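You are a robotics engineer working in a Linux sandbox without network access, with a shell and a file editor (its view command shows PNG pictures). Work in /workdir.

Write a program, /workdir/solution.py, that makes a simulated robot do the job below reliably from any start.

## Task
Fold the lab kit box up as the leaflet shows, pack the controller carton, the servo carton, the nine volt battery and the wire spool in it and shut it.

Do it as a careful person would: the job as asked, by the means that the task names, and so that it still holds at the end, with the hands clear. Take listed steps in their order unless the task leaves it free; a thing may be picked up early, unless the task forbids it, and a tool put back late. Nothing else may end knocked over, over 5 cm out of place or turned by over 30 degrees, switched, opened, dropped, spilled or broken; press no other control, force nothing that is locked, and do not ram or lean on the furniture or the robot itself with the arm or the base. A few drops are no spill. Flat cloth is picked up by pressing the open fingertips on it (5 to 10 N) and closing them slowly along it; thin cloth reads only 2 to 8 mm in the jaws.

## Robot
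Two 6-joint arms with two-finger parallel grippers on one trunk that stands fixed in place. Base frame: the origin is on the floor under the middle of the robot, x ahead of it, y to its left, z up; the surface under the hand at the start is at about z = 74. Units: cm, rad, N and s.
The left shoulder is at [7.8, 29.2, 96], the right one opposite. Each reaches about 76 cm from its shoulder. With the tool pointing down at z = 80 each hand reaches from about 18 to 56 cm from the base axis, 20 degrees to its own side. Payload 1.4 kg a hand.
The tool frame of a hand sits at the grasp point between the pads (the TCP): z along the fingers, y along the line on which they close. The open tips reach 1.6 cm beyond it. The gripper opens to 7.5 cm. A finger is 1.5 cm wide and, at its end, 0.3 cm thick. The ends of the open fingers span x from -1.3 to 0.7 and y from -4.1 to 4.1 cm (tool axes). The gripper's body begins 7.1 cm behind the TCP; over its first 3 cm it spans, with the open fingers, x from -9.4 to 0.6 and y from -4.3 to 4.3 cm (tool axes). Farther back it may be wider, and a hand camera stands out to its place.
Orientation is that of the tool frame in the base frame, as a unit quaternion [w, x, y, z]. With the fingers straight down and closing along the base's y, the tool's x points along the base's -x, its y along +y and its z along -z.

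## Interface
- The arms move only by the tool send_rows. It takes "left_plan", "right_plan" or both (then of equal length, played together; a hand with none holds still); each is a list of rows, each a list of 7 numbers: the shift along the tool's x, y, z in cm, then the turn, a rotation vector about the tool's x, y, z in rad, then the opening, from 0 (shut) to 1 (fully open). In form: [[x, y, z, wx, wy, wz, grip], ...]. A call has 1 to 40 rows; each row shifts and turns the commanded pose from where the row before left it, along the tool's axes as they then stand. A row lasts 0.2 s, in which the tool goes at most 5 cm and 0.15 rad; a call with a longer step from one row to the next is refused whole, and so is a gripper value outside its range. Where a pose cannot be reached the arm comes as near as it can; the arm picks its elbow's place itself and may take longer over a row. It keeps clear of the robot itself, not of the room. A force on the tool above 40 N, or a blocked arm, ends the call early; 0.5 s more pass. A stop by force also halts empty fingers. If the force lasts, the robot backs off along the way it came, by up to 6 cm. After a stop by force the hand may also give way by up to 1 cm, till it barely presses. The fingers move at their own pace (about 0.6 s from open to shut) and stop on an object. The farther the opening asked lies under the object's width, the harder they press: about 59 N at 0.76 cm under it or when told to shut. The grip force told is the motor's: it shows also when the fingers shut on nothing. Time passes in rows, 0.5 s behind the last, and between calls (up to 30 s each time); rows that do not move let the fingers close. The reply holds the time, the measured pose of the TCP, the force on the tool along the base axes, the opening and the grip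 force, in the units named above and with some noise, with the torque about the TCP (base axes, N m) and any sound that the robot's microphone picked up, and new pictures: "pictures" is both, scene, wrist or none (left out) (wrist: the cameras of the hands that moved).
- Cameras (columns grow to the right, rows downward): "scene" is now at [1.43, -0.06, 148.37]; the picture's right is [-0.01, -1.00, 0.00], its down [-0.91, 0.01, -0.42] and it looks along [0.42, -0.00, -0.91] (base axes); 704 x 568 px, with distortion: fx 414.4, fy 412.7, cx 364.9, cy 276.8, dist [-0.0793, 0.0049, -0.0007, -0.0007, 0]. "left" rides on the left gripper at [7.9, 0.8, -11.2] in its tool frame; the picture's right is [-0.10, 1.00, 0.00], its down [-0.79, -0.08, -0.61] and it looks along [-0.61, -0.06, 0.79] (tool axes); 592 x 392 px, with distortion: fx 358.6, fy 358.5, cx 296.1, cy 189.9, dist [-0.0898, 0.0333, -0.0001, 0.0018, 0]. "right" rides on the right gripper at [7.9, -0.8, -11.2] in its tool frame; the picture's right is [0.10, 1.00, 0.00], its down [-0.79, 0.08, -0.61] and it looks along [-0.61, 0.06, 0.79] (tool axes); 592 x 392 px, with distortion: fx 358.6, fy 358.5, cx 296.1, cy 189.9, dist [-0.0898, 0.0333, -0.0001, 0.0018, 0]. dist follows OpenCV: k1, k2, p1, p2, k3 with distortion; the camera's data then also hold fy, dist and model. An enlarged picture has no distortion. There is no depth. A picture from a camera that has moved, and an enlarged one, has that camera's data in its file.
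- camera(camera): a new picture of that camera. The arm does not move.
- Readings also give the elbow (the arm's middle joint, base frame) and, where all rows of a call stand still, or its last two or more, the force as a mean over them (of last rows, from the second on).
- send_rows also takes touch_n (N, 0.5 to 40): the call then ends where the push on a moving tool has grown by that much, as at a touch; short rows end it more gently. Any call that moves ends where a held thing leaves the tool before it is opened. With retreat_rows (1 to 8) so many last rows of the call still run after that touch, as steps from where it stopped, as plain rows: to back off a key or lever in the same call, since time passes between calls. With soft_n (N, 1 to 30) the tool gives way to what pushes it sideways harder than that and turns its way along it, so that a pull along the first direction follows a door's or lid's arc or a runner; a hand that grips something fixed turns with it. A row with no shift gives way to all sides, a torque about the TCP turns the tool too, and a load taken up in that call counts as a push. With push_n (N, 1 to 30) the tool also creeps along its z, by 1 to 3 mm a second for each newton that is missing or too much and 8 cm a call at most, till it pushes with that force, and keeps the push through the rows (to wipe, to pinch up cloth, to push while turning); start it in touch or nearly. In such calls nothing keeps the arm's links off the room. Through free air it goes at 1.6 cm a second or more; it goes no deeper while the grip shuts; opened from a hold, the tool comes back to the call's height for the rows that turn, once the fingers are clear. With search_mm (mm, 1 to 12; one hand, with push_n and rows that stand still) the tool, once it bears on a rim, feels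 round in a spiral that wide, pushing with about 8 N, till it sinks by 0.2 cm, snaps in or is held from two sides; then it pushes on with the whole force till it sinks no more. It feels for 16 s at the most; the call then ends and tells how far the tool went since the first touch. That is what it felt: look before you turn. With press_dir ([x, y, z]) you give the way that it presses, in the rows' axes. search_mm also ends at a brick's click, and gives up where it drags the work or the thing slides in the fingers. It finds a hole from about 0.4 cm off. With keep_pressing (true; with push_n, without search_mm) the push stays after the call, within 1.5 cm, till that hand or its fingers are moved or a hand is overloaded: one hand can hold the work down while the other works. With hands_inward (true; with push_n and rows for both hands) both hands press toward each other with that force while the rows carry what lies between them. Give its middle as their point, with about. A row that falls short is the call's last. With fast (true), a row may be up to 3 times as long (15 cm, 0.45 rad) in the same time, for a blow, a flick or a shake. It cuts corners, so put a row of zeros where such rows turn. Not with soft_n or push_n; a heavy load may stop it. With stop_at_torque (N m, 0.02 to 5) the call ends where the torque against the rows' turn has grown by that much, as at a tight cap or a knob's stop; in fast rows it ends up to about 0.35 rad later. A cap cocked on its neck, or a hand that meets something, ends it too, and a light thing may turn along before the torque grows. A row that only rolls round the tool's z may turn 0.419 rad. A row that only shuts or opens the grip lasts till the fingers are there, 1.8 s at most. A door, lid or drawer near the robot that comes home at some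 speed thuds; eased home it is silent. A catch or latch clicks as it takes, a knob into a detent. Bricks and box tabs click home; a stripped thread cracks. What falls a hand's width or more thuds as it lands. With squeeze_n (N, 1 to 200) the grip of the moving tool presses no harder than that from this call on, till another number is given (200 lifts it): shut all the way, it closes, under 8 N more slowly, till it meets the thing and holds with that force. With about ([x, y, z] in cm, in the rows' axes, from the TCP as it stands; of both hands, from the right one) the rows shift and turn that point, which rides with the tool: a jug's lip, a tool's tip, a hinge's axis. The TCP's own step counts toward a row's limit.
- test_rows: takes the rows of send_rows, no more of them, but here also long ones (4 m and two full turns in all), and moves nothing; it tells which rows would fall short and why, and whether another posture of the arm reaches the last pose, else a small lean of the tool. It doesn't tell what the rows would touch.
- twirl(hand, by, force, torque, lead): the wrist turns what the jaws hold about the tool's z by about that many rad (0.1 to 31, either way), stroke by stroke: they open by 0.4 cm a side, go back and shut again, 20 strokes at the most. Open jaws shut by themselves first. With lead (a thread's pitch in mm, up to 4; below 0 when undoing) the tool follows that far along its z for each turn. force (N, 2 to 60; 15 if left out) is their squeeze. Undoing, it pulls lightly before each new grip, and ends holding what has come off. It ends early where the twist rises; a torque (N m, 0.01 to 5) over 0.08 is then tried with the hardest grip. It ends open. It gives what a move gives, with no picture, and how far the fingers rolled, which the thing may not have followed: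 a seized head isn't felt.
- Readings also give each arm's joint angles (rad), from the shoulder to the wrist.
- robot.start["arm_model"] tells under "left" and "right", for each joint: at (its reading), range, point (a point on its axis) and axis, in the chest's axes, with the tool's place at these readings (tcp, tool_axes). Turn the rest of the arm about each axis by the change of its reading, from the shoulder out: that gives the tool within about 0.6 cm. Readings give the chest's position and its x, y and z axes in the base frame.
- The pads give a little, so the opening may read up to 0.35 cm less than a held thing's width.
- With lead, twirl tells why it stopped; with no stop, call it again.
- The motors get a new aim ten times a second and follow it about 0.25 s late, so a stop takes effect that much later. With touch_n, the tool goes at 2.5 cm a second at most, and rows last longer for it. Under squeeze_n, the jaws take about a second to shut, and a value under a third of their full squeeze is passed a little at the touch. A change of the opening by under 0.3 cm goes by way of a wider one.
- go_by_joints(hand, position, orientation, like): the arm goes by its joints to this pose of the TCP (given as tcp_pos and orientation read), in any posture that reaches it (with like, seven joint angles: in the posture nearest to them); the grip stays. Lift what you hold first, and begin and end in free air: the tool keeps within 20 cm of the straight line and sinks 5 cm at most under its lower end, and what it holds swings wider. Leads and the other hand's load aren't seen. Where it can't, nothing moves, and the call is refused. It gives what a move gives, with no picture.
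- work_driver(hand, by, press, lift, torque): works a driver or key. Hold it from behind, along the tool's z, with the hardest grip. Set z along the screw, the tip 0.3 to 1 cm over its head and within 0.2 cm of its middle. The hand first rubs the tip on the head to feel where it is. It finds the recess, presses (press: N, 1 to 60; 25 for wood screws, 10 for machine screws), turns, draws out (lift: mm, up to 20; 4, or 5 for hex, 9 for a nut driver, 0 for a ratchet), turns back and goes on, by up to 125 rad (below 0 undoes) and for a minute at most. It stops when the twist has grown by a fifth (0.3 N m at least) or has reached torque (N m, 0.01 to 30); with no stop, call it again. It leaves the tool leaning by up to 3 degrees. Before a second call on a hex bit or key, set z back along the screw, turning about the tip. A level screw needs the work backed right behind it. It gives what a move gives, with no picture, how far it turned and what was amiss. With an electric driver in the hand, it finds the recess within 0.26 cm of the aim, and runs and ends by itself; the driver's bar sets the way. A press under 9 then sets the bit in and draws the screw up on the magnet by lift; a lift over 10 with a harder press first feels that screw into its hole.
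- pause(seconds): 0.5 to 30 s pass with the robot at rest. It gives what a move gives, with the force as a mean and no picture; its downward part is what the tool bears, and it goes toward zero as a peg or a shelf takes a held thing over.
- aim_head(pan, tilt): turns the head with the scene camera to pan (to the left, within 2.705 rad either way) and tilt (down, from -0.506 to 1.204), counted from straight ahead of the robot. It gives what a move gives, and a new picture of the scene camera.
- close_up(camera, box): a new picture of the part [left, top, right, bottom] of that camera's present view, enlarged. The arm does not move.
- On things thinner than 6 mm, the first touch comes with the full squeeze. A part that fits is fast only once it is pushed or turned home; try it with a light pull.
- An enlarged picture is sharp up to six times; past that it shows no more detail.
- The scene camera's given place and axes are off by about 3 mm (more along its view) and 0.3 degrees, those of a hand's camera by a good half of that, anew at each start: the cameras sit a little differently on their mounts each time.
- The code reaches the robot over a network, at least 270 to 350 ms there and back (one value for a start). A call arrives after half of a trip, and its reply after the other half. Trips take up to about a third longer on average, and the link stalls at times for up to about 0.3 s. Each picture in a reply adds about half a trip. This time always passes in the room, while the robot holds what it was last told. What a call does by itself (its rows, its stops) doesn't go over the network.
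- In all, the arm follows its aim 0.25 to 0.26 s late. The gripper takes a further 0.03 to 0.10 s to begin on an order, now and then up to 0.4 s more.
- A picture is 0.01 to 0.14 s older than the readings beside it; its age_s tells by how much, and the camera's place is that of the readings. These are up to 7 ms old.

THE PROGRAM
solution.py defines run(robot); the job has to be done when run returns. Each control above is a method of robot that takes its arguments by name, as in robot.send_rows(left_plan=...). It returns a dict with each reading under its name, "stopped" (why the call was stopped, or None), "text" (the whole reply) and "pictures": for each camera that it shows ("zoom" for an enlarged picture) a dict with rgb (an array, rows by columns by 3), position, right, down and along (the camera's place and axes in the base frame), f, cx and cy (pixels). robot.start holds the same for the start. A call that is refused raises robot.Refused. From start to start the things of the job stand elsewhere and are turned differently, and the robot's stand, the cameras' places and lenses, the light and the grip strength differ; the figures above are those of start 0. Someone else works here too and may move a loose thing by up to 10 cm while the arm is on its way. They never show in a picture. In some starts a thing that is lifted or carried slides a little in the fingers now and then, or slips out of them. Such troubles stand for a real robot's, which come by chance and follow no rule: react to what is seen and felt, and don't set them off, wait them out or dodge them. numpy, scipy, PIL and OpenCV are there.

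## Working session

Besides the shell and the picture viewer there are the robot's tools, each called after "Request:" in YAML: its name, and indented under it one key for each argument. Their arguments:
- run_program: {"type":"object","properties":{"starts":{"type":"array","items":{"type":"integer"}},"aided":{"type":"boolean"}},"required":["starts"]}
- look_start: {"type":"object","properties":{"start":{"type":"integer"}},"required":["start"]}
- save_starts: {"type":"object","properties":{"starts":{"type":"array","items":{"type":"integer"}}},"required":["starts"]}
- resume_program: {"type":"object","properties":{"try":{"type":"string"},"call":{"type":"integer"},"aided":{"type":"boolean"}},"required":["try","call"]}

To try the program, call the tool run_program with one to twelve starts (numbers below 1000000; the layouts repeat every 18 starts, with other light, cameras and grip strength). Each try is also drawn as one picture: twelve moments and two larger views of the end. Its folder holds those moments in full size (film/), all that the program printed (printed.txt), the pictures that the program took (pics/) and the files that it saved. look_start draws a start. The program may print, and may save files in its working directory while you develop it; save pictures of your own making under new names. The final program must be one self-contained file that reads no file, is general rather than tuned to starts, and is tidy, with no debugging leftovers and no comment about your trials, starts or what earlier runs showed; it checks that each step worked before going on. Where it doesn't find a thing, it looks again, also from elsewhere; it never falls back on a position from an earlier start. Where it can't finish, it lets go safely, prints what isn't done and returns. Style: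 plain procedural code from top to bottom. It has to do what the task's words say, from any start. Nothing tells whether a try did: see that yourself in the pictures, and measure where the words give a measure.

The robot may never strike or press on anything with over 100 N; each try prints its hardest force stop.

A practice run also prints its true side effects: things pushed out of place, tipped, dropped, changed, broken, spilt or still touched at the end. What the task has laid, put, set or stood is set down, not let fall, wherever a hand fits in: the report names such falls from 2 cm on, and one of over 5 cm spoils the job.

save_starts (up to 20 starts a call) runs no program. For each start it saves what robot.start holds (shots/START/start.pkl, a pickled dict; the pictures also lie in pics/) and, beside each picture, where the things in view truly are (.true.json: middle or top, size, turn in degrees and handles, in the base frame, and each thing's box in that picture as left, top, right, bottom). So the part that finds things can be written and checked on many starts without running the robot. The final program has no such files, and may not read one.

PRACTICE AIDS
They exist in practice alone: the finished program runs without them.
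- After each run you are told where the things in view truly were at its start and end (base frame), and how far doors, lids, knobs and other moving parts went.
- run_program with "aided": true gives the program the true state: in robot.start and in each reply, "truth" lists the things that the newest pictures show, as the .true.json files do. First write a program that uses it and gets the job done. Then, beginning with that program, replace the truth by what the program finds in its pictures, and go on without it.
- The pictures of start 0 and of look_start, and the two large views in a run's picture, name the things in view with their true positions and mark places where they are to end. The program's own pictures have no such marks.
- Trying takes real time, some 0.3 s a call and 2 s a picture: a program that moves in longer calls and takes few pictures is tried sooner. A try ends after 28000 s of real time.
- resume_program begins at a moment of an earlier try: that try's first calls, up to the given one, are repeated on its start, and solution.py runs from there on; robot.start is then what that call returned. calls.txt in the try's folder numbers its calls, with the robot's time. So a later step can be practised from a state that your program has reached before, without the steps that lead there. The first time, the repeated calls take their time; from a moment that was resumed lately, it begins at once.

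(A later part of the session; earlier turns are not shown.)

```bash
cd /workdir; wc -l solution.py dev/p*.py dev/hook.py /tmp/x.py; cat /tmp/x.py; ls runs | tail -3
```

```text
  1661 solution.py
   379 dev/p1.py
   224 dev/p2.py
    92 dev/p3.py
   103 dev/p4.py
   336 dev/p5.py
   388 dev/p6.py
    42 dev/pc.py
    37 dev/pl.py
   114 dev/hook.py
    25 /tmp/x.py
  3401 total
OVERRIDE=True
def finish_roll():
    global FINE;FINE=.25
    move({"left": [rolling(140, 0, (2, -5)), rolling(150, 0, (2, -3))]})
    move({"left": [rolling(160, 0, (2, -1)),rolling(170, 0, (2, 0))]})
    move({"left": [over_front(-6.85, 1.5, 0, (1, 0), 0.11)]}, hold=3)
    P=lambda F,z=1.5:over_front(-7.3,z,0,(0,F),0)
    move({"left": [P(0)]}, hold=4)
    move({"left": [P(-10)]}, hold=4)
    for n in (20,10,6):
        move({"left": [P(-10)]}, hold=5,squeeze_n=n)
    move({"left": [P(0)]})
    move({"left": [over_front(-6, 1.5, 0, grip=0.35)] * 3},squeeze_n=200)
    move({"left": [over_front(-6, 9, 0, grip=0.35, step=2)]})
    FINE=2
pry_closed=pry_side
def pry_side(hand,panel,spot):
    k=(int(abs(link.robot.start['left_tcp_pos'][1])*100)+(hand=='left'))%3;log('VARIANT',k);L=5.32
    if k==0: return pry_closed(hand,panel,spot)
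    g=.9 if k==1 else .6
    move({hand: [beside(panel, L + 1.2, 8, 6, step=4, grip=g,swing=True), beside(panel, L + 1.2, 1.2, 6, step=2,grip=g),
                 beside(panel, L + 1.2, 0, 6, 0, -3, 0.35,g), beside(panel, L, 0, 6, 7, -3, 0.4,g),beside(panel, L, 0, 6, 13, -3, 0.4,g)]})
    lift = ((3,6, 13, 1.5), (14,6, 13, 3.7), (25,8, 13, 4.5), (36,10, 12, 4.5)) if k==1 else ((3,4,13,1.5),(14,-3,13,3.7),(25,-10,13,4.5),(36,-16,12,4.5))
    move({hand: [under(panel, angle, L, *push,.4,g) for angle, *push in lift], OTHER[hand]: [spot]}, hold=3)
    move({hand: [under(panel, 26, L + 0.3, 5, step=1,grip=g), beside(panel, L + 1.3, 6, 15, step=2,grip=g)]})
064_start17
064_start4
065_start17
```

Request:
run_program:
  starts: [0,1,2,3,4,5,6,10,11,12,15,17]
  aided: true

```text
start 0: the program ran to its end; ended at 1093 s after 362 calls; force stops 0; side effects: none; picture: runs/066_start0/film.png
truly, at the start (base frame, cm): lab kit box middle [34.6, 5.3, 74.1], turned -63.0 degrees; controller carton middle [47.5, 33.2, 75.0], turned 7.0 degrees; lab kit box inside top [34.8, 5.4, 74.3], turned -63.0 degrees; servo carton middle [26.7, 33.4, 75.0], turned 98.0 degrees; nine volt battery middle [23.8, -18.6, 74.8], turned 8.0 degrees; wire spool middle [42.8, -32.7, 75.0], turned 70.0 degrees; lab kit box left side middle [29.0, 16.2, 74.1], turned to 0.0 degrees (shut 90.0, open 0.0); lab kit box wall top middle [22.8, -0.8, 74.1], turned to -0.0 degrees (shut 90.0, open 0.0); lab kit box right front ear middle [31.2, -10.4, 74.1], turned to -0.0 degrees (shut 90.0, open 0.0); lab kit box front wall middle [25.5, 0.5, 74.1], turned to -0.0 degrees (shut 90.0, open 0.0); lab kit box inner wall middle [20.2, -2.2, 74.1], turned to -0.0 degrees (shut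 90.0, open 0.0); lab kit box left back ear middle [38.1, 20.9, 74.1], turned to 0.0 degrees (shut 90.0, open 0.0); lab kit box left front ear middle [19.9, 11.5, 74.1], turned to -0.0 degrees (shut 90.0, open 0.0); lab kit box right side middle [40.3, -5.7, 74.1], turned to 0.0 degrees (shut 90.0, open 0.0); lab kit box back wall middle [43.8, 10.0, 74.1], turned to -0.0 degrees (shut 90.0, open 0.0); lab kit box left lid wing middle [47.7, 24.6, 74.1], turned to 0.0 degrees (shut 90.0, open 0.0)
truly, at the end (base frame, cm): lab kit box middle [39.3, 8.9, 74.1], turned 178.0 degrees; servo carton middle [43.1, 12.3, 75.3], turned 176.0 degrees; lab kit box wall top middle [39.6, 16.2, 79.5], turned to 85.1 degrees (shut 90.0, open 0.0); lab kit box front wall middle [39.6, 16.6, 76.8], turned to 89.5 degrees (shut 90.0, open 0.0); lab kit box inner wall middle [39.6, 15.8, 76.9], turned to 94.1 degrees (shut 90.0, open 0.0); lab kit box lid flap middle [39.6, 15.4, 77.2], turned to 87.3 degrees (shut 90.0, open 0.0); lab kit box right side middle [29.7, 9.2, 76.8], turned to 89.7 degrees (shut 90.0, open 0.0); lab kit box right lid wing middle [30.0, 8.8, 77.4], turned to 88.0 degrees (shut 90.0, open 0.0); lab kit box lid middle [39.3, 8.2, 79.4], turned to 92.5 degrees (shut 90.0, open 0.0)
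truly, parts that move: lab kit box left side turns from 90 (shut) to 0 (open) degrees: 0 at the start, 0 to 160.1 on the way, 89.7 at the end; lab kit box wall top turns from 90 (shut) to 0 (open) degrees: -0 at the start, -0 to 96.3 on the way, 85.1 at the end; lab kit box right front ear turns from 90 (shut) to 0 (open) degrees: -0 at the start, -76.5 to 141.5 on the way, 89.6 at the end; lab kit box front wall turns from 90 (shut) to 0 (open) degrees: -0 at the start, -0.1 to 91.1 on the way, 89.5 at the end; lab kit box inner wall turns from 90 (shut) to 0 (open) degrees: -0 at the start, -0 to 105.1 on the way, 94.1 at the end; lab kit box left back ear turns from 90 (shut) to 0 (open) degrees: 0 at the start, -75.6 to 156.5 on the way, 89.5 at the end; lab kit box left front ear turns from 90 (shut) to 0 (open) degrees: -0 at the start, -75.7 to 141.4 on the way, 89.6 at the end; lab kit box right side turns from 90 (shut) to 0 (open) degrees: 0 at the start, 0 to 160.4 on the way, 89.7 at the end
the blank was not brought to its place
The box is folded, packed and shut.

start 1: the program ran to its end; ended at 1037 s after 335 calls; force stops 0; side effects: none; picture: runs/066_start1/film.png
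truly, at the start (base frame, cm): lab kit box middle [44.2, -3.1, 74.1], turned -90.0 degrees; controller carton middle [46.8, 19.0, 75.0], turned 73.0 degrees; lab kit box inside top [44.4, -3.1, 74.3], turned -90.0 degrees; servo carton middle [28.6, 23.3, 75.0], turned 162.0 degrees; nine volt battery middle [36.8, -27.4, 74.8], turned -122.0 degrees; wire spool middle [53.8, -24.2, 75.0], turned 45.0 degrees; lab kit box right front ear middle [34.0, -15.4, 74.1], turned to -0.0 degrees (shut 90.0, open 0.0); lab kit box right side middle [44.2, -15.5, 74.1], turned to 0.0 degrees (shut 90.0, open 0.0); lab kit box left front ear middle [33.9, 9.2, 74.1], turned to -0.0 degrees (shut 90.0, open 0.0); lab kit box front wall middle [33.9, -3.1, 74.1], turned to -0.0 degrees (shut 90.0, open 0.0); lab kit box right back ear middle [54.5, -15.4, 74.1], turned to 0.0 degrees (shut 90.0, open 0.0); lab kit box left side middle [44.2, 9.2, 74.1], turned to 0.0 degrees (shut 90.0, open 0.0); lab kit box wall top middle [30.9, -3.1, 74.1], turned to -0.0 degrees (shut 90.0, open 0.0); lab kit box inner wall middle [28.0, -3.2, 74.1], turned to -0.0 degrees (shut 90.0, open 0.0); lab kit box back wall middle [54.5, -3.1, 74.1], turned to -0.0 degrees (shut 90.0, open 0.0); lab kit box left back ear middle [54.5, 9.2, 74.1], turned to 0.0 degrees (shut 90.0, open 0.0)
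truly, at the end (base frame, cm): lab kit box middle [39.0, 4.5, 74.1], turned 173.0 degrees; controller carton middle [35.0, 7.2, 75.3], turned 174.0 degrees; servo carton middle [42.7, 6.8, 75.3], turned 173.0 degrees; lab kit box wall top middle [39.9, 11.8, 79.5], turned to 84.5 degrees (shut 90.0, open 0.0); lab kit box front wall middle [40.0, 12.1, 76.8], turned to 89.5 degrees (shut 90.0, open 0.0); lab kit box inner wall middle [39.9, 11.4, 76.9], turned to 94.7 degrees (shut 90.0, open 0.0); lab kit box lid flap middle [39.8, 11.0, 77.2], turned to 87.1 degrees (shut 90.0, open 0.0); lab kit box right side middle [29.4, 5.6, 76.8], turned to 89.7 degrees (shut 90.0, open 0.0); lab kit box right lid wing middle [29.8, 5.2, 77.4], turned to 88.0 degrees (shut 90.0, open 0.0)
truly, parts that move: lab kit box right front ear turns from 90 (shut) to 0 (open) degrees: -0 at the start, -75.2 to 141.5 on the way, 89.6 at the end; lab kit box right side turns from 90 (shut) to 0 (open) degrees: 0 at the start, 0 to 160 on the way, 89.7 at the end; lab kit box left front ear turns from 90 (shut) to 0 (open) degrees: -0 at the start, -76.4 to 142 on the way, 89.6 at the end; lab kit box front wall turns from 90 (shut) to 0 (open) degrees: -0 at the start, -0.1 to 90.9 on the way, 89.5 at the end; lab kit box right back ear turns from 90 (shut) to 0 (open) degrees: 0 at the start, -75.2 to 157.9 on the way, 89.5 at the end; lab kit box left side turns from 90 (shut) to 0 (open) degrees: 0 at the start, 0 to 160.4 on the way, 89.1 at the end; lab kit box wall top turns from 90 (shut) to 0 (open) degrees: -0 at the start, -0 to 97.1 on the way, 84.5 at the end; lab kit box inner wall turns from 90 (shut) to 0 (open) degrees: -0 at the start, -0 to 105.8 on the way, 94.7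 at the end
The box is folded, packed and shut.

start 2: the program ran to its end; ended at 797 s after 271 calls; force stops 2, the hardest at 40 N; side effects: none; picture: runs/066_start2/film.png
truly, at the start (base frame, cm): lab kit box middle [40.1, 1.2, 74.1], turned -56.0 degrees; controller carton middle [33.7, 36.7, 75.0], turned 170.0 degrees; lab kit box inside top [40.3, 1.3, 74.3], turned -56.0 degrees; servo carton middle [30.4, 27.1, 75.0], turned 51.0 degrees; nine volt battery middle [24.7, -34.5, 74.8], turned 154.0 degrees; wire spool middle [33.4, -26.3, 75.0], turned -180.0 degrees; lab kit box inner wall middle [26.7, -8.0, 74.1], turned to -0.0 degrees (shut 90.0, open 0.0); lab kit box wall top middle [29.2, -6.3, 74.1], turned to -0.0 degrees (shut 90.0, open 0.0); lab kit box front wall middle [31.6, -4.6, 74.1], turned to -0.0 degrees (shut 90.0, open 0.0); lab kit box left side middle [33.2, 11.4, 74.1], turned to 0.0 degrees (shut 90.0, open 0.0); lab kit box left front ear middle [24.7, 5.5, 74.1], turned to -0.0 degrees (shut 90.0, open 0.0); lab kit box right front ear middle [38.6, -14.8, 74.1], turned to -0.0 degrees (shut 90.0, open 0.0); lab kit box left back ear middle [41.6, 17.1, 74.1], turned to 0.0 degrees (shut 90.0, open 0.0); lab kit box right side middle [47.1, -9.0, 74.1], turned to 0.0 degrees (shut 90.0, open 0.0); lab kit box back wall middle [48.7, 7.0, 74.1], turned to -0.0 degrees (shut 90.0, open 0.0); lab kit box left lid wing middle [50.7, 22.0, 74.1], turned to 0.0 degrees (shut 90.0, open 0.0)
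truly, at the end (base frame, cm): lab kit box middle [36.3, 4.7, 74.1], turned -180.0 degrees; controller carton middle [33.7, 36.5, 75.0], turned 174.0 degrees; lab kit box inside top [36.3, 4.6, 74.3], turned -180.0 degrees; servo carton middle [42.8, 45.8, 75.0], turned 50.0 degrees; nine volt battery middle [42.6, -40.8, 74.8], turned 153.0 degrees; wire spool middle [30.9, -41.3, 75.0], turned 180.0 degrees; lab kit box lid flap middle [36.5, -24.4, 77.8], turned to 7.5 degrees (shut 90.0, open 0.0); lab kit box right lid wing middle [25.3, -15.7, 75.9], turned to -1.1 degrees (shut 90.0, open 0.0); lab kit box wall top middle [36.2, 15.7, 78.7], turned to 30.7 degrees (shut 90.0, open 0.0); lab kit box inner wall middle [36.2, 13.4, 80.1], turned to 71.2 degrees (shut 90.0, open 0.0); lab kit box lid middle [36.5, -15.3, 75.8], turned to 5.4 degrees (shut 90.0, open 0.0); lab kit box front wall middle [36.2, 14.0, 76.2], turned to 51.6 degrees (shut 90.0, open 0.0); lab kit box right front ear middle [29.6, 12.1, 76.7], turned to 88.3 degrees (shut 90.0, open 0.0); lab kit box left lid wing middle [47.7, -15.5, 75.9], turned to 0.8 degrees (shut 90.0, open 0.0); lab kit box left front ear middle [43.0, 12.3, 76.8], turned to 86.9 degrees (shut 90.0, open 0.0); box leaflet middle [66.6, 47.8, 87.3], turned -69.0 degrees
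truly, parts that move: lab kit box inner wall turns from 90 (shut) to 0 (open) degrees: -0 at the start, -0 to 120 on the way, 71.2 at the end; lab kit box wall top turns from 90 (shut) to 0 (open) degrees: -0 at the start, -0 to 95.7 on the way, 30.7 at the end; lab kit box front wall turns from 90 (shut) to 0 (open) degrees: -0 at the start, -0.1 to 91.1 on the way, 51.6 at the end; lab kit box left side turns from 90 (shut) to 0 (open) degrees: 0 at the start, 0 to 160.5 on the way, 89.5 at the end; lab kit box left front ear turns from 90 (shut) to 0 (open) degrees: -0 at the start, -76.7 to 142 on the way, 86.9 at the end; lab kit box right front ear turns from 90 (shut) to 0 (open) degrees: -0 at the start, -76 to 141.5 on the way, 88.3 at the end; lab kit box left back ear turns from 90 (shut) to 0 (open) degrees: 0 at the start, -76.7 to 146.4 on the way, 82.7 at the end; lab kit box right side turns from 90 (shut) to 0 (open) degrees: 0 at the start, 0 to 160.3 on the way, 91.2 at the end
the front wall did not stay rolled in
the front wall did not stay rolled in
the box has moved
the front wall did not stay rolled in
Not done: roll in the front wall, seat the tabs, lift the lid off the table, fold up the left wing, fold up the right wing, fold up the flap, place the box for packing, pack the controller carton, pack the servo carton, pack the nine volt battery, pack the wire spool, shut the lid

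start 3: the program ran to its end; ended at 1096 s after 345 calls; force stops 0; side effects: none; picture: runs/066_start3/film.png
truly, at the start (base frame, cm): lab kit box middle [48.7, -3.6, 74.1], turned -151.0 degrees; controller carton middle [38.0, 34.3, 75.0], turned 49.0 degrees; lab kit box inside top [48.8, -3.8, 74.3], turned -151.0 degrees; servo carton middle [24.7, 7.1, 75.0], turned 138.0 degrees; nine volt battery middle [32.0, -20.6, 74.8], turned -46.0 degrees; wire spool middle [29.2, -37.0, 75.0], turned -41.0 degrees; lab kit box right side middle [38.0, -9.7, 74.1], turned to 0.0 degrees (shut 90.0, open 0.0); lab kit box right front ear middle [33.0, -0.7, 74.1], turned to -0.0 degrees (shut 90.0, open 0.0); lab kit box right back ear middle [43.0, -18.6, 74.1], turned to 0.0 degrees (shut 90.0, open 0.0); lab kit box inner wall middle [40.8, 10.5, 74.1], turned to -0.0 degrees (shut 90.0, open 0.0); lab kit box wall top middle [42.2, 8.0, 74.1], turned to -0.0 degrees (shut 90.0, open 0.0); lab kit box front wall middle [43.7, 5.4, 74.1], turned to -0.0 degrees (shut 90.0, open 0.0); lab kit box right lid wing middle [49.0, -27.0, 74.1], turned to 0.0 degrees (shut 90.0, open 0.0); lab kit box back wall middle [53.8, -12.6, 74.1], turned to -0.0 degrees (shut 90.0, open 0.0); lab kit box left front ear middle [54.4, 11.3, 74.1], turned to -0.0 degrees (shut 90.0, open 0.0); lab kit box lid middle [58.6, -21.2, 74.1], turned to 0.0 degrees (shut 90.0, open 0.0)
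truly, at the end (base frame, cm): lab kit box middle [39.2, 6.9, 74.1], turned 175.0 degrees; servo carton middle [43.1, 10.1, 75.3], turned 175.0 degrees; lab kit box wall top middle [39.9, 14.3, 79.5], turned to 88.4 degrees (shut 90.0, open 0.0); lab kit box front wall middle [39.9, 14.6, 76.8], turned to 89.5 degrees (shut 90.0, open 0.0); lab kit box inner wall middle [39.9, 13.9, 76.9], turned to 90.8 degrees (shut 90.0, open 0.0); lab kit box lid flap middle [39.9, 13.5, 76.6], turned to 87.8 degrees (shut 90.0, open 0.0); lab kit box right side middle [29.6, 7.8, 76.8], turned to 89.7 degrees (shut 90.0, open 0.0); lab kit box right lid wing middle [30.0, 7.5, 77.1], turned to 88.1 degrees (shut 90.0, open 0.0); box leaflet middle [66.0, 38.3, 87.3], turned -91.0 degrees; lab kit box lid middle [39.2, 6.4, 79.2], turned to 92.4 degrees (shut 90.0, open 0.0)
truly, parts that move: lab kit box right side turns from 90 (shut) to 0 (open) degrees: 0 at the start, 0 to 160.4 on the way, 89.7 at the end; lab kit box right front ear turns from 90 (shut) to 0 (open) degrees: -0 at the start, -76.6 to 141 on the way, 89.6 at the end; lab kit box right back ear turns from 90 (shut) to 0 (open) degrees: 0 at the start, -76.6 to 157.1 on the way, 89.6 at the end; lab kit box inner wall turns from 90 (shut) to 0 (open) degrees: -0 at the start, -0 to 108.9 on the way, 90.8 at the end; lab kit box wall top turns from 90 (shut) to 0 (open) degrees: -0 at the start, -0 to 97.9 on the way, 88.4 at the end; lab kit box front wall turns from 90 (shut) to 0 (open) degrees: -0 at the start, -0.1 to 90.8 on the way, 89.5 at the end; lab kit box right lid wing turns from 90 (shut) to 0 (open) degrees: 0 at the start, 0 to 144.3 on the way, 88.1 at the end; lab kit box back wall turns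 from 90 (shut) to 0 (open) degrees: -0 at the start, -0.7 to 90.5 on the way, 90 at the end
The box is folded, packed and shut.

start 4: the program ran to its end; ended at 1159 s after 376 calls; force stops 0; side effects: none; picture: runs/066_start4/film.png
truly, at the start (base frame, cm): lab kit box middle [47.2, 4.6, 74.1], turned -172.0 degrees; controller carton middle [28.7, 24.0, 75.0], turned -66.0 degrees; lab kit box inside top [47.2, 4.4, 74.3], turned -172.0 degrees; servo carton middle [37.2, 29.2, 75.0], turned 87.0 degrees; nine volt battery middle [32.7, -24.4, 74.8], turned -99.0 degrees; wire spool middle [24.1, -21.4, 75.0], turned -148.0 degrees; lab kit box right lid wing middle [39.1, -17.3, 74.1], turned to 0.0 degrees (shut 90.0, open 0.0); lab kit box right back ear middle [36.5, -7.4, 74.1], turned to 0.0 degrees (shut 90.0, open 0.0); lab kit box lid middle [50.2, -15.3, 74.1], turned to 0.0 degrees (shut 90.0, open 0.0); lab kit box back wall middle [48.7, -5.7, 74.1], turned to -0.0 degrees (shut 90.0, open 0.0); lab kit box right front ear middle [33.5, 12.9, 74.1], turned to -0.0 degrees (shut 90.0, open 0.0); lab kit box lid flap middle [51.6, -24.6, 74.1], turned to 0.0 degrees (shut 90.0, open 0.0); lab kit box right side middle [35.0, 2.7, 74.1], turned to 0.0 degrees (shut 90.0, open 0.0); lab kit box wall top middle [45.2, 17.7, 74.1], turned to -0.0 degrees (shut 90.0, open 0.0); lab kit box inner wall middle [44.8, 20.6, 74.1], turned to -0.0 degrees (shut 90.0, open 0.0); lab kit box front wall middle [45.7, 14.8, 74.1], turned to -0.0 degrees (shut 90.0, open 0.0)
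truly, at the end (base frame, cm): lab kit box middle [39.1, 4.5, 74.1], turned 174.0 degrees; servo carton middle [42.8, 7.1, 75.3], turned 175.0 degrees; lab kit box wall top middle [39.8, 11.8, 79.5], turned to 83.0 degrees (shut 90.0, open 0.0); lab kit box front wall middle [39.9, 12.1, 76.8], turned to 89.5 degrees (shut 90.0, open 0.0); lab kit box inner wall middle [39.8, 11.4, 76.9], turned to 96.2 degrees (shut 90.0, open 0.0); lab kit box lid flap middle [39.8, 11.0, 77.2], turned to 87.1 degrees (shut 90.0, open 0.0); lab kit box right side middle [29.5, 5.5, 76.8], turned to 89.7 degrees (shut 90.0, open 0.0); lab kit box right lid wing middle [29.8, 5.0, 77.4], turned to 88.0 degrees (shut 90.0, open 0.0)
truly, parts that move: lab kit box right lid wing turns from 90 (shut) to 0 (open) degrees: 0 at the start, 0 to 145.5 on the way, 88 at the end; lab kit box right back ear turns from 90 (shut) to 0 (open) degrees: 0 at the start, -74.4 to 157.7 on the way, 89.5 at the end; lab kit box lid turns from 90 (shut) to 0 (open) degrees: 0 at the start, -0.1 to 92.6 on the way, 92.6 at the end; lab kit box back wall turns from 90 (shut) to 0 (open) degrees: -0 at the start, -0.9 to 90.5 on the way, 87.6 at the end; lab kit box right front ear turns from 90 (shut) to 0 (open) degrees: -0 at the start, -74.4 to 141.7 on the way, 89.6 at the end; lab kit box lid flap turns from 90 (shut) to 0 (open) degrees: 0 at the start, -19.4 to 122.9 on the way, 87.1 at the end; lab kit box right side turns from 90 (shut) to 0 (open) degrees: 0 at the start, 0 to 159.8 on the way, 89.7 at the end; lab kit box wall top turns from 90 (shut) to 0 (open) degrees: -0 at the start, -0 to 97.4 on the way, 83 at the end
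the left side did not stay up
the controller carton was not gripped
The box is folded, packed and shut.

start 5: the program ran to its end; ended at 1176 s after 387 calls; force stops 1, the hardest at 40 N; side effects: none; picture: runs/066_start5/film.png
truly, at the start (base frame, cm): lab kit box middle [44.3, -10.5, 74.1], turned -140.0 degrees; controller carton middle [52.6, 16.8, 75.0], turned 62.0 degrees; lab kit box inside top [44.5, -10.6, 74.3], turned -140.0 degrees; servo carton middle [33.8, 12.1, 75.0], turned -9.0 degrees; nine volt battery middle [30.3, -33.1, 74.8], turned -35.0 degrees; wire spool middle [38.9, -36.0, 75.0], turned -167.0 degrees; lab kit box inner wall middle [33.9, 2.0, 74.1], turned to -0.0 degrees (shut 90.0, open 0.0); lab kit box wall top middle [35.8, -0.2, 74.1], turned to -0.0 degrees (shut 90.0, open 0.0); lab kit box front wall middle [37.7, -2.5, 74.1], turned to -0.0 degrees (shut 90.0, open 0.0); lab kit box right side middle [34.9, -18.3, 74.1], turned to 0.0 degrees (shut 90.0, open 0.0); lab kit box right front ear middle [28.3, -10.4, 74.1], turned to -0.0 degrees (shut 90.0, open 0.0); lab kit box right back ear middle [41.5, -26.2, 74.1], turned to 0.0 degrees (shut 90.0, open 0.0); lab kit box left front ear middle [47.2, 5.3, 74.1], turned to -0.0 degrees (shut 90.0, open 0.0); lab kit box right lid wing middle [48.8, -33.3, 74.1], turned to 0.0 degrees (shut 90.0, open 0.0); lab kit box back wall middle [51.0, -18.4, 74.1], turned to -0.0 degrees (shut 90.0, open 0.0); lab kit box left side middle [53.8, -2.6, 74.1], turned to 0.0 degrees (shut 90.0, open 0.0)
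truly, at the end (base frame, cm): lab kit box middle [39.1, 5.0, 74.1], turned 175.0 degrees; servo carton middle [43.1, 7.7, 75.3], turned -5.0 degrees; lab kit box wall top middle [39.7, 12.3, 79.5], turned to 77.8 degrees (shut 90.0, open 0.0); lab kit box front wall middle [39.7, 12.6, 76.8], turned to 89.6 degrees (shut 90.0, open 0.0); lab kit box inner wall middle [39.6, 11.9, 77.0], turned to 101.3 degrees (shut 90.0, open 0.0); lab kit box lid flap middle [39.6, 11.5, 77.0], turned to 86.7 degrees (shut 90.0, open 0.0); box leaflet middle [65.0, 46.9, 87.3], turned -78.0 degrees; lab kit box right side middle [29.4, 5.7, 76.8], turned to 89.7 degrees (shut 90.0, open 0.0); lab kit box right lid wing middle [29.8, 5.3, 77.3], turned to 88.0 degrees (shut 90.0, open 0.0)
truly, parts that move: lab kit box inner wall turns from 90 (shut) to 0 (open) degrees: -0 at the start, -0 to 109.8 on the way, 101.3 at the end; lab kit box wall top turns from 90 (shut) to 0 (open) degrees: -0 at the start, -0.1 to 96.4 on the way, 77.8 at the end; lab kit box front wall turns from 90 (shut) to 0 (open) degrees: -0 at the start, -0.1 to 91.1 on the way, 89.6 at the end; lab kit box right side turns from 90 (shut) to 0 (open) degrees: 0 at the start, 0 to 159.8 on the way, 89.7 at the end; lab kit box right front ear turns from 90 (shut) to 0 (open) degrees: -0 at the start, -74.6 to 141.4 on the way, 89.6 at the end; lab kit box right back ear turns from 90 (shut) to 0 (open) degrees: 0 at the start, -74.5 to 156.7 on the way, 89.5 at the end; lab kit box left front ear turns from 90 (shut) to 0 (open) degrees: -0 at the start, -74.1 to 141.2 on the way, 89.6 at the end; lab kit box right lid wing turns from 90 (shut) to 0 (open) degrees: 0 at the start, 0 to 146.1 on the way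, 88 at the end
the right side did not stay up
the front wall did not stay rolled in
The box is folded, packed and shut.

start 6: the program ran to its end; ended at 775 s after 253 calls; force stops 0; side effects: none; picture: runs/066_start6/film.png
truly, at the start (base frame, cm): lab kit box middle [35.1, -6.3, 74.1], turned -93.0 degrees; controller carton middle [56.2, 15.0, 75.0], turned 65.0 degrees; lab kit box inside top [35.2, -6.3, 74.3], turned -93.0 degrees; servo carton middle [38.0, 20.1, 75.0], turned 109.0 degrees; nine volt battery middle [35.8, -30.7, 74.8], turned 119.0 degrees; wire spool middle [44.1, -29.2, 75.0], turned -168.0 degrees; lab kit box left side middle [35.7, 6.0, 74.1], turned to 0.0 degrees (shut 90.0, open 0.0); lab kit box left front ear middle [25.5, 6.6, 74.1], turned to -0.0 degrees (shut 90.0, open 0.0); lab kit box left back ear middle [46.0, 5.5, 74.1], turned to 0.0 degrees (shut 90.0, open 0.0); lab kit box front wall middle [24.7, -5.7, 74.1], turned to -0.0 degrees (shut 90.0, open 0.0); lab kit box wall top middle [21.8, -5.5, 74.1], turned to -0.0 degrees (shut 90.0, open 0.0); lab kit box inner wall middle [18.8, -5.4, 74.1], turned to -0.0 degrees (shut 90.0, open 0.0); lab kit box back wall middle [45.4, -6.8, 74.1], turned to -0.0 degrees (shut 90.0, open 0.0); lab kit box left lid wing middle [56.1, 3.8, 74.1], turned to 0.0 degrees (shut 90.0, open 0.0); lab kit box right side middle [34.4, -18.6, 74.1], turned to 0.0 degrees (shut 90.0, open 0.0); lab kit box lid middle [55.1, -7.4, 74.1], turned to -0.0 degrees (shut 90.0, open 0.0)
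truly, at the end (base frame, cm): lab kit box middle [36.6, 3.7, 74.1], turned -180.0 degrees; controller carton middle [43.3, 40.1, 75.0], turned 96.0 degrees; lab kit box inside top [36.6, 3.6, 74.3], turned -180.0 degrees; servo carton middle [31.3, 40.5, 75.0], turned 109.0 degrees; nine volt battery middle [30.8, -41.0, 74.8], turned 118.0 degrees; wire spool middle [42.9, -41.3, 75.0], turned -168.0 degrees; lab kit box lid flap middle [36.7, -25.7, 74.2], turned to 0.0 degrees (shut 90.0, open 0.0); lab kit box right lid wing middle [25.4, -16.8, 74.2], turned to 0.1 degrees (shut 90.0, open 0.0); lab kit box lid middle [36.7, -16.4, 74.1], turned to -0.0 degrees (shut 90.0, open 0.0); lab kit box wall top middle [36.5, 11.1, 79.6], turned to 70.2 degrees (shut 90.0, open 0.0); lab kit box front wall middle [36.5, 11.4, 76.8], turned to 89.6 degrees (shut 90.0, open 0.0); lab kit box inner wall middle [36.5, 10.6, 77.1], turned to 105.7 degrees (shut 90.0, open 0.0); lab kit box left lid wing middle [47.9, -16.7, 74.2], turned to 0.2 degrees (shut 90.0, open 0.0); lab kit box right side middle [26.9, 3.7, 76.8], turned to 90.0 degrees (shut 90.0, open 0.0)
truly, parts that move: lab kit box left side turns from 90 (shut) to 0 (open) degrees: 0 at the start, 0 to 160 on the way, 90 at the end; lab kit box left front ear turns from 90 (shut) to 0 (open) degrees: -0 at the start, -75.2 to 142 on the way, 89.6 at the end; lab kit box left back ear turns from 90 (shut) to 0 (open) degrees: 0 at the start, -75.2 to 155.5 on the way, 88.2 at the end; lab kit box front wall turns from 90 (shut) to 0 (open) degrees: -0 at the start, -0.1 to 90.8 on the way, 89.6 at the end; lab kit box wall top turns from 90 (shut) to 0 (open) degrees: -0 at the start, -0 to 97.9 on the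 way, 70.2 at the end; lab kit box inner wall turns from 90 (shut) to 0 (open) degrees: -0 at the start, -0 to 110.3 on the way, 105.7 at the end; lab kit box back wall turns from 90 (shut) to 0 (open) degrees: -0 at the start, -0.6 to 0.6 on the way, 0 at the end; lab kit box left lid wing turns from 90 (shut) to 0 (open) degrees: 0 at the start, 0 to 0.2 on the way, 0.2 at the end
the tabs did not go home
the tabs did not go home
the tabs did not go home
the tabs did not go home
Not done: seat the tabs, lift the lid off the table, fold up the left wing, fold up the right wing, fold up the flap, place the box for packing, pack the controller carton, pack the servo carton, pack the nine volt battery, pack the wire spool, shut the lid

start 10: the program ran to its end; ended at 1257 s after 412 calls; force stops 0; side effects: none; picture: runs/066_start10/film.png
truly, at the start (base frame, cm): lab kit box middle [40.1, -1.7, 74.1], turned -92.0 degrees; controller carton middle [48.0, 35.5, 75.0], turned -101.0 degrees; lab kit box inside top [40.2, -1.7, 74.3], turned -92.0 degrees; servo carton middle [52.7, 19.9, 75.0], turned -23.0 degrees; nine volt battery middle [33.7, -25.5, 74.8], turned -46.0 degrees; wire spool middle [50.3, -26.4, 75.0], turned 127.0 degrees; lab kit box left front ear middle [30.3, 11.0, 74.1], turned to -0.0 degrees (shut 90.0, open 0.0); lab kit box left side middle [40.5, 10.7, 74.1], turned to 0.0 degrees (shut 90.0, open 0.0); lab kit box front wall middle [29.7, -1.3, 74.1], turned to -0.0 degrees (shut 90.0, open 0.0); lab kit box wall top middle [26.7, -1.2, 74.1], turned to -0.0 degrees (shut 90.0, open 0.0); lab kit box inner wall middle [23.8, -1.0, 74.1], turned to -0.0 degrees (shut 90.0, open 0.0); lab kit box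 right front ear middle [29.3, -13.6, 74.1], turned to -0.0 degrees (shut 90.0, open 0.0); lab kit box right side middle [39.6, -14.0, 74.1], turned to 0.0 degrees (shut 90.0, open 0.0); lab kit box left back ear middle [50.8, 10.3, 74.1], turned to 0.0 degrees (shut 90.0, open 0.0); lab kit box back wall middle [50.4, -2.0, 74.1], turned to -0.0 degrees (shut 90.0, open 0.0); lab kit box right back ear middle [49.8, -14.3, 74.1], turned to 0.0 degrees (shut 90.0, open 0.0)
truly, at the end (base frame, cm): lab kit box middle [39.1, 8.0, 74.1], turned 165.0 degrees; controller carton middle [36.1, 13.1, 75.3], turned 165.0 degrees; servo carton middle [43.8, 11.8, 75.3], turned -15.0 degrees; lab kit box lid flap middle [41.2, 15.8, 82.0], turned to 29.6 degrees (shut 90.0, open 0.0); lab kit box wall top middle [41.0, 15.1, 79.5], turned to 80.3 degrees (shut 90.0, open 0.0); lab kit box front wall middle [41.1, 15.4, 76.8], turned to 89.6 degrees (shut 90.0, open 0.0); lab kit box right lid wing middle [30.1, 10.2, 79.1], turned to 88.7 degrees (shut 90.0, open 0.0); lab kit box inner wall middle [40.9, 14.8, 77.0], turned to 98.9 degrees (shut 90.0, open 0.0); lab kit box right side middle [29.8, 10.5, 76.8], turned to 90.7 degrees (shut 90.0, open 0.0); lab kit box lid middle [38.8, 7.1, 81.0], turned to 80.6 degrees (shut 90.0, open 0.0)
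truly, parts that move: lab kit box left front ear turns from 90 (shut) to 0 (open) degrees: -0 at the start, -75 to 141.2 on the way, 89.6 at the end; lab kit box left side turns from 90 (shut) to 0 (open) degrees: 0 at the start, 0 to 159.9 on the way, 90.9 at the end; lab kit box front wall turns from 90 (shut) to 0 (open) degrees: -0 at the start, -0.1 to 91 on the way, 89.6 at the end; lab kit box wall top turns from 90 (shut) to 0 (open) degrees: -0 at the start, -0 to 97.2 on the way, 80.3 at the end; lab kit box inner wall turns from 90 (shut) to 0 (open) degrees: -0 at the start, -0 to 110.6 on the way, 98.9 at the end; lab kit box right front ear turns from 90 (shut) to 0 (open) degrees: -0 at the start, -76.6 to 141.7 on the way, 89.6 at the end; lab kit box right side turns from 90 (shut) to 0 (open) degrees: 0 at the start, 0 to 160.4 on the way, 90.7 at the end; lab kit box left back ear turns from 90 (shut) to 0 (open) degrees: 0 at the start, -75 to 153.9 on the way, 88.9 at the end
the wire spool was not gripped
the lid did not stay shut
the lid did not stay shut
the lid did not stay shut
the lid did not stay shut
Not done: shut the lid

start 11: the program ran to its end; ended at 1012 s after 323 calls; force stops 0; side effects: none; picture: runs/066_start11/film.png
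truly, at the start (base frame, cm): lab kit box middle [32.3, 10.5, 74.1], turned -77.0 degrees; controller carton middle [29.8, 33.9, 75.0], turned -11.0 degrees; lab kit box inside top [32.5, 10.6, 74.3], turned -77.0 degrees; servo carton middle [39.3, 46.6, 75.0], turned -99.0 degrees; nine volt battery middle [54.4, -23.6, 74.8], turned -152.0 degrees; wire spool middle [50.8, -11.2, 75.0], turned -136.0 degrees; lab kit box left side middle [29.5, 22.5, 74.1], turned to 0.0 degrees (shut 90.0, open 0.0); lab kit box left back ear middle [39.5, 24.9, 74.1], turned to 0.0 degrees (shut 90.0, open 0.0); lab kit box left front ear middle [19.5, 20.1, 74.1], turned to -0.0 degrees (shut 90.0, open 0.0); lab kit box back wall middle [42.4, 12.9, 74.1], turned to -0.0 degrees (shut 90.0, open 0.0); lab kit box left lid wing middle [49.6, 26.2, 74.1], turned to 0.0 degrees (shut 90.0, open 0.0); lab kit box front wall middle [22.3, 8.1, 74.1], turned to -0.0 degrees (shut 90.0, open 0.0); lab kit box lid middle [51.9, 15.2, 74.1], turned to -0.0 degrees (shut 90.0, open 0.0); lab kit box wall top middle [19.4, 7.4, 74.1], turned to -0.0 degrees (shut 90.0, open 0.0); lab kit box inner wall middle [16.5, 6.8, 74.1], turned to -0.0 degrees (shut 90.0, open 0.0); lab kit box right side middle [35.2, -1.5, 74.1], turned to 0.0 degrees (shut 90.0, open 0.0)
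truly, at the end (base frame, cm): lab kit box middle [39.0, 4.3, 74.1], turned 175.0 degrees; servo carton middle [42.6, 7.2, 75.3], turned 174.0 degrees; lab kit box wall top middle [39.7, 11.6, 79.5], turned to 81.1 degrees (shut 90.0, open 0.0); lab kit box front wall middle [39.8, 11.9, 76.8], turned to 89.5 degrees (shut 90.0, open 0.0); lab kit box inner wall middle [39.7, 11.2, 76.9], turned to 98.0 degrees (shut 90.0, open 0.0); lab kit box lid flap middle [39.6, 10.8, 77.1], turned to 87.0 degrees (shut 90.0, open 0.0); lab kit box right side middle [29.4, 5.2, 76.8], turned to 89.7 degrees (shut 90.0, open 0.0); lab kit box right lid wing middle [29.8, 4.7, 77.4], turned to 88.0 degrees (shut 90.0, open 0.0)
truly, parts that move: lab kit box left side turns from 90 (shut) to 0 (open) degrees: 0 at the start, 0 to 160 on the way, 89 at the end; lab kit box left back ear turns from 90 (shut) to 0 (open) degrees: 0 at the start, -75.3 to 154.1 on the way, 89.5 at the end; lab kit box left front ear turns from 90 (shut) to 0 (open) degrees: -0 at the start, -75.3 to 141.9 on the way, 89.6 at the end; lab kit box back wall turns from 90 (shut) to 0 (open) degrees: -0 at the start, -1.1 to 90.5 on the way, 87.6 at the end; lab kit box left lid wing turns from 90 (shut) to 0 (open) degrees: 0 at the start, 0 to 153.1 on the way, 89.5 at the end; lab kit box front wall turns from 90 (shut) to 0 (open) degrees: -0 at the start, -0.1 to 90.8 on the way, 89.5 at the end; lab kit box lid turns from 90 (shut) to 0 (open) degrees: -0 at the start, -0.1 to 92.8 on the way, 92.8 at the end; lab kit box wall top turns from 90 (shut) to 0 (open) degrees: -0 at the start, -0 to 98 on the way, 81.1 at the end
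The box is folded, packed and shut.

start 12: the program ran to its end; ended at 904 s after 314 calls; force stops 0; side effects: kit box is still touched; kit box front is still touched; kit box inner is still touched; picture: runs/066_start12/film.png
truly, at the start (base frame, cm): lab kit box middle [37.2, -2.6, 74.1], turned -100.0 degrees; controller carton middle [26.0, 29.9, 75.0], turned -31.0 degrees; lab kit box inside top [37.3, -2.6, 74.3], turned -100.0 degrees; servo carton middle [18.9, 19.0, 75.0], turned 168.0 degrees; nine volt battery middle [28.4, -22.1, 74.8], turned 94.0 degrees; wire spool middle [18.5, -21.3, 75.0], turned 73.0 degrees; lab kit box left side middle [39.3, 9.5, 74.1], turned to 0.0 degrees (shut 90.0, open 0.0); lab kit box left front ear middle [29.2, 11.3, 74.1], turned to -0.0 degrees (shut 90.0, open 0.0); lab kit box left back ear middle [49.4, 7.7, 74.1], turned to 0.0 degrees (shut 90.0, open 0.0); lab kit box right front ear middle [24.9, -12.9, 74.1], turned to -0.0 degrees (shut 90.0, open 0.0); lab kit box front wall middle [27.0, -0.8, 74.1], turned to -0.0 degrees (shut 90.0, open 0.0); lab kit box wall top middle [24.0, -0.3, 74.1], turned to -0.0 degrees (shut 90.0, open 0.0); lab kit box right side middle [35.0, -14.7, 74.1], turned to 0.0 degrees (shut 90.0, open 0.0); lab kit box inner wall middle [21.1, 0.2, 74.1], turned to -0.0 degrees (shut 90.0, open 0.0); lab kit box back wall middle [47.3, -4.4, 74.1], turned to -0.0 degrees (shut 90.0, open 0.0); lab kit box left lid wing middle [59.3, 4.9, 74.1], turned to 0.0 degrees (shut 90.0, open 0.0)
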